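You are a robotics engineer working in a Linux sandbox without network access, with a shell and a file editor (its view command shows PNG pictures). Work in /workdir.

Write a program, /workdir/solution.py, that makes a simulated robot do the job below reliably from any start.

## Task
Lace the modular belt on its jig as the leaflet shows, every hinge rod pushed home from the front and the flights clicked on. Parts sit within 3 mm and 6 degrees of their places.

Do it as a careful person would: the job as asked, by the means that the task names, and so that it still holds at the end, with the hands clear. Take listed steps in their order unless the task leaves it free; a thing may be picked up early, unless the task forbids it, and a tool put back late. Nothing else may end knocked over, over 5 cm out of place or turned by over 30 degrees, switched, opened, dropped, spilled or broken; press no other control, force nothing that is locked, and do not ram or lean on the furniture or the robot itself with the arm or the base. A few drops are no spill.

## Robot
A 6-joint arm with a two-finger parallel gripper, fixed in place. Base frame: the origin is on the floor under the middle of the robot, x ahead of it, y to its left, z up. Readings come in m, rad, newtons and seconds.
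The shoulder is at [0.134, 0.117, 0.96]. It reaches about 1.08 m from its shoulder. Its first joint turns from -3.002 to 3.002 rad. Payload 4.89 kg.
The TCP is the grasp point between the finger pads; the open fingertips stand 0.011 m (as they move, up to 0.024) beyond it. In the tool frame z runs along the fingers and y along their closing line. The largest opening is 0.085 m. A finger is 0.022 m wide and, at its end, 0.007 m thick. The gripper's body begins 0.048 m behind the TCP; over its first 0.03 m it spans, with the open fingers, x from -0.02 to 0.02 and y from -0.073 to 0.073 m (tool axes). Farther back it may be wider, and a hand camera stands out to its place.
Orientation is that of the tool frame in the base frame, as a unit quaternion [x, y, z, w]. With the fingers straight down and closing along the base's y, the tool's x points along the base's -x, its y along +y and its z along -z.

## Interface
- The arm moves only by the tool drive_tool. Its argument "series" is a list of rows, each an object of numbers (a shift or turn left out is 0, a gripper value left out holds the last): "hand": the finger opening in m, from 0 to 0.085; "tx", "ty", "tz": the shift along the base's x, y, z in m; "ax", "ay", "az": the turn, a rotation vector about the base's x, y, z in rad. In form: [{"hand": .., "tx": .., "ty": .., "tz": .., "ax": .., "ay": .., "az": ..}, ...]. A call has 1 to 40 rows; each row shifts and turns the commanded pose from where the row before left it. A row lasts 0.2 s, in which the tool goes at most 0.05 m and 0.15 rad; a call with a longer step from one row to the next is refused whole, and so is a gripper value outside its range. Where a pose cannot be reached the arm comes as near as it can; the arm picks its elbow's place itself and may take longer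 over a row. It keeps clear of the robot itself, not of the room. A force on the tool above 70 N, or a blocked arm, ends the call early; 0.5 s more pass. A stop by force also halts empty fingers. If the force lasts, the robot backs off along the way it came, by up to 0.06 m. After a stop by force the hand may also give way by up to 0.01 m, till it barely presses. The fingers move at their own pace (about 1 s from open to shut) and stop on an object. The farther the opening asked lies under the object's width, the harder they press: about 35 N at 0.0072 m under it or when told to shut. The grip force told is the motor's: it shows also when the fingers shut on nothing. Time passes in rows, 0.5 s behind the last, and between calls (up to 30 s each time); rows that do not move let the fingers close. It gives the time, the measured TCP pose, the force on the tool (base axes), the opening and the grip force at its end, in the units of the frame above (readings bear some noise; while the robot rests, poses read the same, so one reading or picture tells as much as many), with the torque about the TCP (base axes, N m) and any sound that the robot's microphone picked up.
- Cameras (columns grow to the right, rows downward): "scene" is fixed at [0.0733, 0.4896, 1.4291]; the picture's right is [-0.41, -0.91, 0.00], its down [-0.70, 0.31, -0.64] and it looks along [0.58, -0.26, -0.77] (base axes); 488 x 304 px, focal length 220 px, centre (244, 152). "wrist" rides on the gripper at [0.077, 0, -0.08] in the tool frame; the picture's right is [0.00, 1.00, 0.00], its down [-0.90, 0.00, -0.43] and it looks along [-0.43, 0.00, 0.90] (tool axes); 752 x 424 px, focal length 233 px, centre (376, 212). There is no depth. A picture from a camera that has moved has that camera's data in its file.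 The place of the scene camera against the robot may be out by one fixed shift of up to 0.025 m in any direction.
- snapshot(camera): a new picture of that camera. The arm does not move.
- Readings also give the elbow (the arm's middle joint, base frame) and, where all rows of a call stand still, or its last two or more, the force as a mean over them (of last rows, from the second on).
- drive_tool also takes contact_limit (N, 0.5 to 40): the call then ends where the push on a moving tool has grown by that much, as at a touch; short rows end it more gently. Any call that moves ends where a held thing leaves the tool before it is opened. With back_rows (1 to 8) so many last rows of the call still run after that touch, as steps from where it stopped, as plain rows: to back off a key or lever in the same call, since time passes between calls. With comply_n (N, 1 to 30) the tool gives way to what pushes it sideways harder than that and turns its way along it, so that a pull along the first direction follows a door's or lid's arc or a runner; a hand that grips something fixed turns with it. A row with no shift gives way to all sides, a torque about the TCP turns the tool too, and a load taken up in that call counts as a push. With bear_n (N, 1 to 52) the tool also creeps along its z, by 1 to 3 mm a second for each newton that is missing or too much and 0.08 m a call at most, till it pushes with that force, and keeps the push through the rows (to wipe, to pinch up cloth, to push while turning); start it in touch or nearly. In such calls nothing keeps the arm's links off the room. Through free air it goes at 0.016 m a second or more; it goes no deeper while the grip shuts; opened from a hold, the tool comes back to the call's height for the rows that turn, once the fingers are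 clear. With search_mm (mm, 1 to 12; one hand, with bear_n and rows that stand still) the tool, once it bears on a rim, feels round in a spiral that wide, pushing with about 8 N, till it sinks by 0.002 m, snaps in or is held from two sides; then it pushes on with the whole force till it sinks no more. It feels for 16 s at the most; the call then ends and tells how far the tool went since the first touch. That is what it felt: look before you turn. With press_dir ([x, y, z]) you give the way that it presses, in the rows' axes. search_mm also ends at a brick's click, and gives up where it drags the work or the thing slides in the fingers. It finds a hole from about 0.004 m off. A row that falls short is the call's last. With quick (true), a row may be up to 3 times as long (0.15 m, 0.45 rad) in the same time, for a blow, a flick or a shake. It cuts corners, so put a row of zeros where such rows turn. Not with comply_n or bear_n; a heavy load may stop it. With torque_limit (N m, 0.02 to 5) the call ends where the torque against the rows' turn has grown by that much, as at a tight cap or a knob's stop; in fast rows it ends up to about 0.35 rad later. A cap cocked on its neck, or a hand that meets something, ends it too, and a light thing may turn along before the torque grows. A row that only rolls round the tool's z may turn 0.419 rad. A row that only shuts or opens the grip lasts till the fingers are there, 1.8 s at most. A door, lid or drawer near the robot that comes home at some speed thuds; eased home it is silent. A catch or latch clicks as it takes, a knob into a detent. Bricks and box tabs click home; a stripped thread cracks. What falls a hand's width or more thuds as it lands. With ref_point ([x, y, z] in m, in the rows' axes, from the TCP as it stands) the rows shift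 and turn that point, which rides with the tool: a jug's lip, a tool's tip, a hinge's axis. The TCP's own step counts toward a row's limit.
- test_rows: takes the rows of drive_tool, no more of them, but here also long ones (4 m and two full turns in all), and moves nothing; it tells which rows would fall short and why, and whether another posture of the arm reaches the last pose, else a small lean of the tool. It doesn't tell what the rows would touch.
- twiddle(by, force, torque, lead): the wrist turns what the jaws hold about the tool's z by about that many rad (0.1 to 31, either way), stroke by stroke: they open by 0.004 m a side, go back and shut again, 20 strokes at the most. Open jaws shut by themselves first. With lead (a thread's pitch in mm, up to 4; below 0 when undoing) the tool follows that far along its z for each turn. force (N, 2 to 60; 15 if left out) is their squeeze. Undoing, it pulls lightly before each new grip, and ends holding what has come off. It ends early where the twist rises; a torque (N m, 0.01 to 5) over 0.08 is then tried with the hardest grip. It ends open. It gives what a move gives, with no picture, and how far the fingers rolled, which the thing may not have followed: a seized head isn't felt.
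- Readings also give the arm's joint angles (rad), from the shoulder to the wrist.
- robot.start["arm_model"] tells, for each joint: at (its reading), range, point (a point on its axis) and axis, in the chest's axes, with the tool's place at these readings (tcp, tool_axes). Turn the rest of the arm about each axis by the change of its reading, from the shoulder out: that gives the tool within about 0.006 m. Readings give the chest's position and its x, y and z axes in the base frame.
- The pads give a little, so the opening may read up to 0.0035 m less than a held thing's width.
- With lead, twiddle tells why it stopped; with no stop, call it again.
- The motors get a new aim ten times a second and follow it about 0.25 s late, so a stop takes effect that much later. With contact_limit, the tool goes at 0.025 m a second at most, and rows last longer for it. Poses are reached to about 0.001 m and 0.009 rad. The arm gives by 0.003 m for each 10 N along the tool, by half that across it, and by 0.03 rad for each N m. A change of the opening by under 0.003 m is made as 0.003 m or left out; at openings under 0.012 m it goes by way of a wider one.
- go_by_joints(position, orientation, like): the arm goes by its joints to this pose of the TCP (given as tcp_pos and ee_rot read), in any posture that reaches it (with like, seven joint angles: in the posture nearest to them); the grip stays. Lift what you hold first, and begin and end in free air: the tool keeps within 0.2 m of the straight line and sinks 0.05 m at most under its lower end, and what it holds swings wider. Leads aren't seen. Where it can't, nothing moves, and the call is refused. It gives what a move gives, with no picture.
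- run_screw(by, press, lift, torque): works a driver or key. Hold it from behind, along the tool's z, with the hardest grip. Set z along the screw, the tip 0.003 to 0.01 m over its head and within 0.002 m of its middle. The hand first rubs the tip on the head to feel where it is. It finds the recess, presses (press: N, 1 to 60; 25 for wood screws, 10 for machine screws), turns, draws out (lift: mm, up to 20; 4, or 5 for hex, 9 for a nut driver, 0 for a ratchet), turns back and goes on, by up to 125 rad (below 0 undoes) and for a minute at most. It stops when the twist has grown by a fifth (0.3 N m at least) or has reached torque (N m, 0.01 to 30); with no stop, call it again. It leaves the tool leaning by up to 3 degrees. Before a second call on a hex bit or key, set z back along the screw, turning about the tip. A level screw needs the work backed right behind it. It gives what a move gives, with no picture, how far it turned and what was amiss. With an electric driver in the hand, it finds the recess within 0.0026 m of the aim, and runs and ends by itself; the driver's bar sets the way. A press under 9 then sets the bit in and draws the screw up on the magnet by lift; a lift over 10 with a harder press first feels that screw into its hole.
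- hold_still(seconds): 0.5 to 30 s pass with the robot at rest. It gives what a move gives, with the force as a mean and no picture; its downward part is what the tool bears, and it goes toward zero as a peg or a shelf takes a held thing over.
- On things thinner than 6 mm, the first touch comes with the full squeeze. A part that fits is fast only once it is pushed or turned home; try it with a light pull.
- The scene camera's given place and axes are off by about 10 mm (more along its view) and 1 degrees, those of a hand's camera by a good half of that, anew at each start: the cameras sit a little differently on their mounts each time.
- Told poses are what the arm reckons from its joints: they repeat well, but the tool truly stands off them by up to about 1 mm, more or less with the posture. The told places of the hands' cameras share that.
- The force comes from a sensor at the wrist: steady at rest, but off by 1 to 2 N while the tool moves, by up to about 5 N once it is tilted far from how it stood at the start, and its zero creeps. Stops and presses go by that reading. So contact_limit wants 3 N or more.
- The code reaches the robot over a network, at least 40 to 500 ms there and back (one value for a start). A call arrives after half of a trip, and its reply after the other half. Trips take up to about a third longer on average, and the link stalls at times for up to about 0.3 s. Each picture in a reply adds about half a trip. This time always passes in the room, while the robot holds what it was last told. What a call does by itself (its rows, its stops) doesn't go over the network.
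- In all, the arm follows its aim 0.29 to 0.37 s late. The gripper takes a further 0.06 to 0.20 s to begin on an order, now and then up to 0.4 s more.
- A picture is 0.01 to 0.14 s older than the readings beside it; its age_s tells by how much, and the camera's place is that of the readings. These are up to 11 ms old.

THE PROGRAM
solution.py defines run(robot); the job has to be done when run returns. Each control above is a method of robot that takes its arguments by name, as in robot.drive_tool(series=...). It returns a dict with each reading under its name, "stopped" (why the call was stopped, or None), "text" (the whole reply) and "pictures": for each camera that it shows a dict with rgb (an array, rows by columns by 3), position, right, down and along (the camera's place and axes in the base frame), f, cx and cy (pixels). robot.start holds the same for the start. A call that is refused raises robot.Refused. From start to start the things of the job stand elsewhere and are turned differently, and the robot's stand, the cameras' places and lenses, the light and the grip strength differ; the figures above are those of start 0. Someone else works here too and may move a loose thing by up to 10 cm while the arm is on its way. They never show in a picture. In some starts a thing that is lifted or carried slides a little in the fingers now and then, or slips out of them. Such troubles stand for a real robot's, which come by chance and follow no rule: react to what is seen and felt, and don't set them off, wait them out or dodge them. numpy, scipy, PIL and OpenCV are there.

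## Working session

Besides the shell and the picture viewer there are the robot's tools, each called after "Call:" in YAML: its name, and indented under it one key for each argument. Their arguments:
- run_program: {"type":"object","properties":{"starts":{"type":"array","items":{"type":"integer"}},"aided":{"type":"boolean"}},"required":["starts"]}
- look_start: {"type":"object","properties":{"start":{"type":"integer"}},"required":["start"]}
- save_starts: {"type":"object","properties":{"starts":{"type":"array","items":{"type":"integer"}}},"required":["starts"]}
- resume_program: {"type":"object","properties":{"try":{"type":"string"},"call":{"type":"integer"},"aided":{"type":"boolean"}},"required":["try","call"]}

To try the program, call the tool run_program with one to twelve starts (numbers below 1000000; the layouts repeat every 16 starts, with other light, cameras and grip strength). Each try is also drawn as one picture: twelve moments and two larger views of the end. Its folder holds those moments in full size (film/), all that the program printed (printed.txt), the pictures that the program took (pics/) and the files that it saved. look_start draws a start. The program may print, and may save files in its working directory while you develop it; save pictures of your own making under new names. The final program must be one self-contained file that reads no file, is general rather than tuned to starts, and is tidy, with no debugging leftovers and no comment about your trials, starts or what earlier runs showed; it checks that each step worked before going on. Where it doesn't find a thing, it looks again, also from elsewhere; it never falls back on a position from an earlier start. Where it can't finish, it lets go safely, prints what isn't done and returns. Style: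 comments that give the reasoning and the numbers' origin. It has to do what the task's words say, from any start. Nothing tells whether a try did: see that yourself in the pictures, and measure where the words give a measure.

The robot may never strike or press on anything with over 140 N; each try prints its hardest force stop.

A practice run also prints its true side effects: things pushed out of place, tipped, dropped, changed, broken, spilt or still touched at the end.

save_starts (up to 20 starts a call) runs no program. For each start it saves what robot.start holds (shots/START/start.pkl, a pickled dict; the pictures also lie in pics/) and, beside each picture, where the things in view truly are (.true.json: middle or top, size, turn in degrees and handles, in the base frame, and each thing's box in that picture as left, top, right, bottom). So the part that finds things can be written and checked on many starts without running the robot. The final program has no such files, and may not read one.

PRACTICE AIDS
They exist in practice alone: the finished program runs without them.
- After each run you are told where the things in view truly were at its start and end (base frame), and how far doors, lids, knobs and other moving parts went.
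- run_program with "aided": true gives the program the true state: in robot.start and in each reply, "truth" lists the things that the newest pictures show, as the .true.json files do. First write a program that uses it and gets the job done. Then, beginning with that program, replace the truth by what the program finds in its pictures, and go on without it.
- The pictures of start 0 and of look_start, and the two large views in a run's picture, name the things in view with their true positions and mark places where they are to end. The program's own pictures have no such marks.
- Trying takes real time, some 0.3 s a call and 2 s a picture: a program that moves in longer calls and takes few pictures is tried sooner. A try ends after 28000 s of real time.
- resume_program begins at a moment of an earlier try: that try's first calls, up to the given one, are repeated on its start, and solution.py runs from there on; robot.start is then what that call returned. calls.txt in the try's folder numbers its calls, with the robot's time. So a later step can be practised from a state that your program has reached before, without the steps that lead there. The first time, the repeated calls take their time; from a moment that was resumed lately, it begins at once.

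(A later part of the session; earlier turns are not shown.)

Call:
run_program:
  starts: [53,54,42,55,50,59,60,61]
  aided: true

```text
start 53: the program ran to its end; ended at 1641 s after 672 calls; force stops 0; side effects: none; picture: runs/033_start53/film.png
truly, at the start (base frame, m): plain belt module middle [0.432, 0.711, 0.747], turned 44.0 degrees; studded belt module middle [0.264, 0.701, 0.75], turned -4.0 degrees; plain belt module middle [0.56, 0.658, 0.747], turned -19.0 degrees; studded belt module middle [0.449, 0.423, 0.75], turned 162.0 degrees; plain belt module middle [0.367, 0.486, 0.747], turned 42.0 degrees; studded belt module middle [0.193, 0.821, 0.75], turned 85.0 degrees; plain belt module middle [0.389, 0.84, 0.747], turned -80.0 degrees; hinge rod middle [0.705, 0.308, 0.759], turned -80.0 degrees; hinge rod middle [0.711, 0.274, 0.759], turned -80.0 degrees; hinge rod middle [0.717, 0.241, 0.759], turned -80.0 degrees; hinge rod middle [0.723, 0.207, 0.759], turned -80.0 degrees; hinge rod middle [0.729, 0.174, 0.759], turned -80.0 degrees; hinge rod middle [0.735, 0.141, 0.759], turned -80.0 degrees; belt flight middle [0.706, 0.51, 0.758], turned -20.0 degrees; belt flight middle [0.78, 0.454, 0.758], turned -23.0 degrees; belt flight middle [0.88, 0.41, 0.758], turned -13.0 degrees
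truly, at the end (base frame, m): plain belt module middle [0.424, 0.594, 0.771], turned -44.0 degrees; studded belt module middle [0.51, 0.509, 0.774], turned -45.0 degrees; plain belt module middle [0.537, 0.481, 0.771], turned -44.0 degrees; studded belt module middle [0.452, 0.566, 0.774], turned -44.0 degrees; plain belt module middle [0.481, 0.538, 0.771], turned -44.0 degrees; studded belt module middle [0.566, 0.453, 0.774], turned -44.0 degrees; plain belt module middle [0.594, 0.425, 0.771], turned -45.0 degrees; hinge rod middle [0.434, 0.575, 0.77], turned -43.0 degrees; hinge rod middle [0.462, 0.547, 0.77], turned -44.0 degrees; hinge rod middle [0.49, 0.519, 0.77], turned -45.0 degrees; hinge rod middle [0.519, 0.49, 0.77], turned -44.0 degrees; hinge rod middle [0.547, 0.462, 0.77], turned -44.0 degrees; hinge rod middle [0.575, 0.434, 0.77], turned -45.0 degrees; belt flight middle [0.452, 0.566, 0.797], turned -43.0 degrees; belt flight middle [0.566, 0.453, 0.797], turned -46.0 degrees; belt flight middle [0.51, 0.509, 0.797], turned -45.0 degrees
cpu 101 pics 196 belt 16

start 54: the program ran to its end; ended at 1698 s after 745 calls; force stops 1, the hardest at 70 N; side effects: none; picture: runs/033_start54/film.png
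truly, at the start (base frame, m): plain belt module middle [0.274, 0.873, 0.747], turned 146.0 degrees; studded belt module middle [0.343, 0.445, 0.75], turned 178.0 degrees; plain belt module middle [0.093, 0.864, 0.747], turned -172.0 degrees; studded belt module middle [0.236, 0.538, 0.75], turned -142.0 degrees; plain belt module middle [0.501, 0.647, 0.747], turned 69.0 degrees; studded belt module middle [0.169, 0.582, 0.75], turned 136.0 degrees; plain belt module middle [0.269, 0.72, 0.747], turned 77.0 degrees; hinge rod middle [0.633, 0.277, 0.759], turned -80.0 degrees; hinge rod middle [0.639, 0.244, 0.759], turned -80.0 degrees; hinge rod middle [0.645, 0.21, 0.759], turned -80.0 degrees; hinge rod middle [0.651, 0.177, 0.759], turned -80.0 degrees; hinge rod middle [0.657, 0.143, 0.759], turned -80.0 degrees; belt flight middle [0.699, 0.495, 0.747], turned 21.0 degrees; belt flight middle [0.761, 0.407, 0.758], turned -37.0 degrees; belt flight middle [0.804, 0.354, 0.758], turned -46.0 degrees
truly, at the end (base frame, m): plain belt module middle [0.467, 0.481, 0.771], turned -43.0 degrees; studded belt module middle [0.382, 0.566, 0.774], turned -44.0 degrees; plain belt module middle [0.524, 0.424, 0.771], turned -46.0 degrees; studded belt module middle [0.438, 0.509, 0.774], turned -44.0 degrees; plain belt module middle [0.41, 0.538, 0.771], turned -45.0 degrees; studded belt module middle [0.495, 0.453, 0.774], turned -46.0 degrees; plain belt module middle [0.353, 0.594, 0.771], turned -44.0 degrees; hinge rod middle [0.363, 0.575, 0.77], turned 52.0 degrees; hinge rod middle [0.391, 0.547, 0.77], turned -43.0 degrees; hinge rod middle [0.419, 0.518, 0.77], turned -44.0 degrees; hinge rod middle [0.448, 0.49, 0.77], turned -43.0 degrees; hinge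 rod middle [0.477, 0.462, 0.77], turned -43.0 degrees; hinge rod middle [0.505, 0.433, 0.77], turned 135.0 degrees; belt flight middle [0.495, 0.453, 0.797], turned -44.0 degrees; belt flight middle [0.382, 0.566, 0.797], turned 135.0 degrees; belt flight middle [0.438, 0.509, 0.797], turned -45.0 degrees
cpu 111 pics 209 belt 16

start 42: the program ran to its end; ended at 1147 s after 521 calls; force stops 0; side effects: none; picture: runs/033_start42/film.png
truly, at the start (base frame, m): plain belt module middle [0.208, 0.604, 0.747], turned -161.0 degrees; studded belt module middle [0.339, 0.907, 0.75], turned 100.0 degrees; plain belt module middle [0.473, 0.442, 0.747], turned -110.0 degrees; studded belt module middle [0.135, 0.709, 0.75], turned 160.0 degrees; plain belt module middle [0.535, 0.656, 0.747], turned -23.0 degrees; studded belt module middle [0.383, 0.763, 0.75], turned -131.0 degrees; plain belt module middle [0.101, 0.919, 0.747], turned -34.0 degrees; hinge rod middle [0.597, 0.366, 0.759], turned -25.0 degrees; hinge rod middle [0.628, 0.352, 0.759], turned -25.0 degrees; hinge rod middle [0.658, 0.337, 0.759], turned -25.0 degrees; hinge rod middle [0.689, 0.323, 0.759], turned -25.0 degrees; hinge rod middle [0.72, 0.308, 0.759], turned -25.0 degrees; hinge rod middle [0.751, 0.294, 0.759], turned -25.0 degrees; belt flight middle [0.663, 0.527, 0.758], turned -65.0 degrees; belt flight middle [0.591, 0.537, 0.758], turned -54.0 degrees; belt flight middle [0.82, 0.483, 0.758], turned -69.0 degrees
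truly, at the end (base frame, m): plain belt module middle [0.353, 0.665, 0.771], turned -44.0 degrees; studded belt module middle [0.495, 0.523, 0.774], turned -43.0 degrees; plain belt module middle [0.466, 0.552, 0.771], turned -45.0 degrees; studded belt module middle [0.439, 0.58, 0.774], turned -44.0 degrees; plain belt module middle [0.41, 0.608, 0.771], turned -45.0 degrees; studded belt module middle [0.382, 0.636, 0.774], turned -45.0 degrees; plain belt module middle [0.524, 0.495, 0.771], turned -46.0 degrees; hinge rod middle [0.363, 0.645, 0.77], turned -130.0 degrees; hinge rod middle [0.392, 0.618, 0.77], turned -45.0 degrees; hinge rod middle [0.419, 0.59, 0.77], turned -45.0 degrees; hinge rod middle [0.448, 0.561, 0.77], turned -44.0 degrees; hinge rod middle [0.476, 0.533, 0.77], turned 136.0 degrees; hinge rod middle [0.505, 0.504, 0.77], turned -43.0 degrees; belt flight middle [0.495, 0.523, 0.797], turned 135.0 degrees; belt flight middle [0.382, 0.636, 0.797], turned -45.0 degrees; belt flight middle [0.439, 0.58, 0.797], turned -45.0 degrees
cpu 74 pics 134 belt 16

start 55: the program ran to its end; ended at 1229 s after 521 calls; force stops 0; side effects: none; picture: runs/033_start55/film.png
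truly, at the start (base frame, m): plain belt module middle [0.436, 0.52, 0.747], turned 81.0 degrees; studded belt module middle [0.241, 0.888, 0.75], turned -99.0 degrees; plain belt module middle [0.136, 0.932, 0.747], turned 42.0 degrees; studded belt module middle [0.275, 0.736, 0.75], turned 59.0 degrees; plain belt module middle [0.466, 0.744, 0.747], turned -124.0 degrees; studded belt module middle [0.398, 0.845, 0.75], turned 119.0 degrees; plain belt module middle [0.147, 0.741, 0.747], turned -110.0 degrees; hinge rod middle [0.524, 0.377, 0.759], turned -54.0 degrees; hinge rod middle [0.544, 0.349, 0.759], turned -54.0 degrees; hinge rod middle [0.564, 0.322, 0.759], turned -54.0 degrees; hinge rod middle [0.584, 0.294, 0.759], turned -54.0 degrees; hinge rod middle [0.604, 0.267, 0.759], turned -54.0 degrees; hinge rod middle [0.624, 0.239, 0.759], turned -54.0 degrees; belt flight middle [0.642, 0.538, 0.751], turned 45.0 degrees; belt flight middle [0.691, 0.372, 0.758], turned -35.0 degrees; belt flight middle [0.781, 0.482, 0.758], turned -19.0 degrees
truly, at the end (base frame, m): plain belt module middle [0.445, 0.643, 0.771], turned -44.0 degrees; studded belt module middle [0.531, 0.558, 0.774], turned -45.0 degrees; plain belt module middle [0.559, 0.53, 0.771], turned -45.0 degrees; studded belt module middle [0.417, 0.672, 0.774], turned -45.0 degrees; plain belt module middle [0.389, 0.7, 0.771], turned -44.0 degrees; studded belt module middle [0.474, 0.615, 0.774], turned -43.0 degrees; plain belt module middle [0.502, 0.587, 0.771], turned -46.0 degrees; hinge rod middle [0.398, 0.682, 0.77], turned -44.0 degrees; hinge rod middle [0.426, 0.653, 0.77], turned -44.0 degrees; hinge rod middle [0.455, 0.624, 0.77], turned -43.0 degrees;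 hinge rod middle [0.484, 0.597, 0.77], turned -44.0 degrees; hinge rod middle [0.512, 0.568, 0.77], turned -45.0 degrees; hinge rod middle [0.54, 0.54, 0.77], turned -45.0 degrees; belt flight middle [0.531, 0.558, 0.797], turned -45.0 degrees; belt flight middle [0.417, 0.672, 0.797], turned 135.0 degrees; belt flight middle [0.474, 0.615, 0.797], turned 137.0 degrees
cpu 100 pics 129 belt 16

start 50: the program ran to its end; ended at 1492 s after 570 calls; force stops 0; side effects: none; picture: runs/033_start50/film.png
truly, at the start (base frame, m): plain belt module middle [0.29, 0.85, 0.747], turned 114.0 degrees; studded belt module middle [0.395, 0.532, 0.75], turned -151.0 degrees; plain belt module middle [0.311, 0.596, 0.747], turned -86.0 degrees; studded belt module middle [0.513, 0.697, 0.75], turned 179.0 degrees; plain belt module middle [0.527, 0.912, 0.747], turned -4.0 degrees; studded belt module middle [0.628, 0.617, 0.75], turned 114.0 degrees; plain belt module middle [0.344, 0.97, 0.747], turned -87.0 degrees; hinge rod middle [0.63, 0.406, 0.759], turned -71.0 degrees; hinge rod middle [0.641, 0.374, 0.759], turned -71.0 degrees; hinge rod middle [0.652, 0.342, 0.759], turned -71.0 degrees; hinge rod middle [0.663, 0.31, 0.759], turned -71.0 degrees; hinge rod middle [0.674, 0.278, 0.759], turned -71.0 degrees; hinge rod middle [0.685, 0.246, 0.759], turned -71.0 degrees; belt flight middle [0.781, 0.549, 0.758], turned -15.0 degrees; belt flight middle [0.698, 0.516, 0.758], turned -57.0 degrees; belt flight middle [0.815, 0.47, 0.758], turned -67.0 degrees
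truly, at the end (base frame, m): plain belt module middle [0.481, 0.608, 0.771], turned -45.0 degrees; studded belt module middle [0.566, 0.523, 0.774], turned -45.0 degrees; plain belt module middle [0.424, 0.665, 0.771], turned -44.0 degrees; studded belt module middle [0.453, 0.636, 0.774], turned -45.0 degrees; plain belt module middle [0.594, 0.495, 0.771], turned -45.0 degrees; studded belt module middle [0.509, 0.58, 0.774], turned -44.0 degrees; plain belt module middle [0.537, 0.552, 0.771], turned -45.0 degrees; hinge rod middle [0.434, 0.646, 0.77], turned -45.0 degrees; hinge rod middle [0.462, 0.618, 0.77], turned -45.0 degrees; hinge rod middle [0.49, 0.589, 0.77], turned -44.0 degrees; hinge rod middle [0.519, 0.561, 0.77], turned -43.0 degrees; hinge rod middle [0.547, 0.533, 0.77], turned -46.0 degrees; hinge rod middle [0.575, 0.504, 0.77], turned -44.0 degrees; belt flight middle [0.509, 0.58, 0.797], turned -45.0 degrees; belt flight middle [0.453, 0.636, 0.797], turned 136.0 degrees; belt flight middle [0.566, 0.523, 0.797], turned -46.0 degrees
cpu 80 pics 140 belt 16

start 59: the program ran to its end; ended at 1045 s after 477 calls; force stops 0; side effects: none; picture: runs/033_start59/film.png
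truly, at the start (base frame, m): plain belt module middle [0.46, 0.61, 0.747], turned -83.0 degrees; studded belt module middle [0.279, 0.574, 0.75], turned -167.0 degrees; plain belt module middle [0.34, 0.473, 0.747], turned 137.0 degrees; studded belt module middle [0.442, 0.76, 0.75], turned -11.0 degrees; plain belt module middle [0.563, 0.558, 0.747], turned -108.0 degrees; studded belt module middle [0.308, 0.692, 0.75], turned -39.0 degrees; plain belt module middle [0.156, 0.649, 0.747], turned -148.0 degrees; hinge rod middle [0.621, 0.339, 0.759], turned -55.0 degrees; hinge rod middle [0.641, 0.311, 0.759], turned -55.0 degrees; hinge rod middle [0.661, 0.283, 0.759], turned -55.0 degrees; hinge rod middle [0.68, 0.255, 0.759], turned -55.0 degrees; hinge rod middle [0.7, 0.228, 0.759], turned -55.0 degrees; hinge rod middle [0.72, 0.2, 0.759], turned -55.0 degrees; belt flight middle [0.645, 0.502, 0.758], turned -22.0 degrees; belt flight middle [0.779, 0.382, 0.758], turned -81.0 degrees; belt flight middle [0.804, 0.31, 0.758], turned -74.0 degrees
truly, at the end (base frame, m): plain belt module middle [0.389, 0.559, 0.771], turned -44.0 degrees; studded belt module middle [0.418, 0.53, 0.774], turned -45.0 degrees; plain belt module middle [0.445, 0.502, 0.771], turned -44.0 degrees; studded belt module middle [0.531, 0.417, 0.774], turned -44.0 degrees; plain belt module middle [0.502, 0.446, 0.771], turned -44.0 degrees; studded belt module middle [0.474, 0.474, 0.774], turned -45.0 degrees; plain belt module middle [0.559, 0.389, 0.771], turned -45.0 degrees; hinge rod middle [0.399, 0.54, 0.77], turned -43.0 degrees; hinge rod middle [0.427, 0.511, 0.77], turned -44.0 degrees; hinge rod middle [0.455, 0.484, 0.77], turned -44.0 degrees; hinge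 rod middle [0.484, 0.455, 0.77], turned -45.0 degrees; hinge rod middle [0.512, 0.427, 0.77], turned -44.0 degrees; hinge rod middle [0.539, 0.397, 0.77], turned 136.0 degrees; belt flight middle [0.418, 0.53, 0.797], turned -45.0 degrees; belt flight middle [0.474, 0.474, 0.797], turned 134.0 degrees; belt flight middle [0.531, 0.417, 0.797], turned -45.0 degrees
cpu 59 pics 118 belt 16

start 60: the program ran to its end; ended at 1227 s after 498 calls; force stops 0; side effects: none; picture: runs/033_start60/film.png
truly, at the start (base frame, m): plain belt module middle [0.462, 0.612, 0.747], turned -8.0 degrees; studded belt module middle [0.177, 0.786, 0.75], turned 160.0 degrees; plain belt module middle [0.301, 0.854, 0.747], turned -125.0 degrees; studded belt module middle [0.206, 0.688, 0.75], turned -109.0 degrees; plain belt module middle [0.444, 0.742, 0.747], turned 49.0 degrees; studded belt module middle [0.416, 0.856, 0.75], turned 33.0 degrees; plain belt module middle [0.338, 0.712, 0.747], turned 147.0 degrees; hinge rod middle [0.508, 0.282, 0.759], turned -25.0 degrees; hinge rod middle [0.538, 0.268, 0.759], turned -25.0 degrees; hinge rod middle [0.569, 0.254, 0.759], turned -25.0 degrees; hinge rod middle [0.6, 0.239, 0.759], turned -25.0 degrees; hinge rod middle [0.631, 0.225, 0.759], turned -25.0 degrees; hinge rod middle [0.662, 0.211, 0.759], turned -25.0 degrees; belt flight middle [0.614, 0.542, 0.758], turned -8.0 degrees; belt flight middle [0.682, 0.487, 0.758], turned -69.0 degrees; belt flight middle [0.772, 0.321, 0.758], turned -66.0 degrees
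truly, at the end (base frame, m): plain belt module middle [0.354, 0.594, 0.771], turned -43.0 degrees; studded belt module middle [0.438, 0.51, 0.774], turned -45.0 degrees; plain belt module middle [0.524, 0.424, 0.771], turned -45.0 degrees; studded belt module middle [0.382, 0.566, 0.774], turned -45.0 degrees; plain belt module middle [0.467, 0.481, 0.771], turned -44.0 degrees; studded belt module middle [0.495, 0.453, 0.774], turned -44.0 degrees; plain belt module middle [0.41, 0.537, 0.771], turned -44.0 degrees; hinge rod middle [0.364, 0.575, 0.77], turned -44.0 degrees; hinge rod middle [0.391, 0.547, 0.77], turned -47.0 degrees; hinge rod middle [0.42, 0.519, 0.77], turned -43.0 degrees; hinge rod middle [0.448, 0.491, 0.77], turned -45.0 degrees; hinge rod middle [0.477, 0.462, 0.77], turned -44.0 degrees; hinge rod middle [0.505, 0.434, 0.77], turned -44.0 degrees; belt flight middle [0.382, 0.566, 0.797], turned 135.0 degrees; belt flight middle [0.438, 0.51, 0.797], turned 135.0 degrees; belt flight middle [0.495, 0.453, 0.797], turned -45.0 degrees
cpu 57 pics 118 belt 16

start 61: the program ran to its end; ended at 1311 s after 550 calls; force stops 0; side effects: none; picture: runs/033_start61/film.png
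truly, at the start (base frame, m): plain belt module middle [0.322, 0.632, 0.747], turned 143.0 degrees; studded belt module middle [0.506, 0.644, 0.75], turned 36.0 degrees; plain belt module middle [0.375, 0.892, 0.747], turned -33.0 degrees; studded belt module middle [0.427, 0.826, 0.75], turned 35.0 degrees; plain belt module middle [0.369, 0.465, 0.747], turned -34.0 degrees; studded belt module middle [0.309, 0.794, 0.75], turned -117.0 degrees; plain belt module middle [0.118, 0.693, 0.747], turned -33.0 degrees; hinge rod middle [0.5, 0.298, 0.759], turned -14.0 degrees; hinge rod middle [0.532, 0.29, 0.759], turned -14.0 degrees; hinge rod middle [0.565, 0.281, 0.759], turned -14.0 degrees; hinge rod middle [0.598, 0.273, 0.759], turned -14.0 degrees; hinge rod middle [0.631, 0.265, 0.759], turned -14.0 degrees; hinge rod middle [0.664, 0.256, 0.759], turned -14.0 degrees; belt flight middle [0.657, 0.523, 0.758], turned -52.0 degrees; belt flight middle [0.755, 0.434, 0.758], turned -15.0 degrees; belt flight middle [0.742, 0.218, 0.758], turned -22.0 degrees
truly, at the end (base frame, m): plain belt module middle [0.389, 0.558, 0.771], turned -44.0 degrees; studded belt module middle [0.418, 0.53, 0.774], turned -45.0 degrees; plain belt module middle [0.559, 0.389, 0.771], turned -45.0 degrees; studded belt module middle [0.474, 0.474, 0.774], turned -43.0 degrees; plain belt module middle [0.445, 0.502, 0.771], turned -45.0 degrees; studded belt module middle [0.53, 0.418, 0.774], turned -45.0 degrees; plain belt module middle [0.502, 0.446, 0.771], turned -45.0 degrees; hinge rod middle [0.399, 0.54, 0.77], turned -43.0 degrees; hinge rod middle [0.427, 0.512, 0.77], turned -44.0 degrees; hinge rod middle [0.454, 0.483, 0.77], turned -44.0 degrees; hinge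 rod middle [0.484, 0.455, 0.77], turned -44.0 degrees; hinge rod middle [0.511, 0.427, 0.77], turned -45.0 degrees; hinge rod middle [0.54, 0.398, 0.77], turned -45.0 degrees; belt flight middle [0.418, 0.53, 0.797], turned -45.0 degrees; belt flight middle [0.474, 0.474, 0.797], turned -43.0 degrees; belt flight middle [0.53, 0.418, 0.797], turned -45.0 degrees
cpu 83 pics 143 belt 16
```

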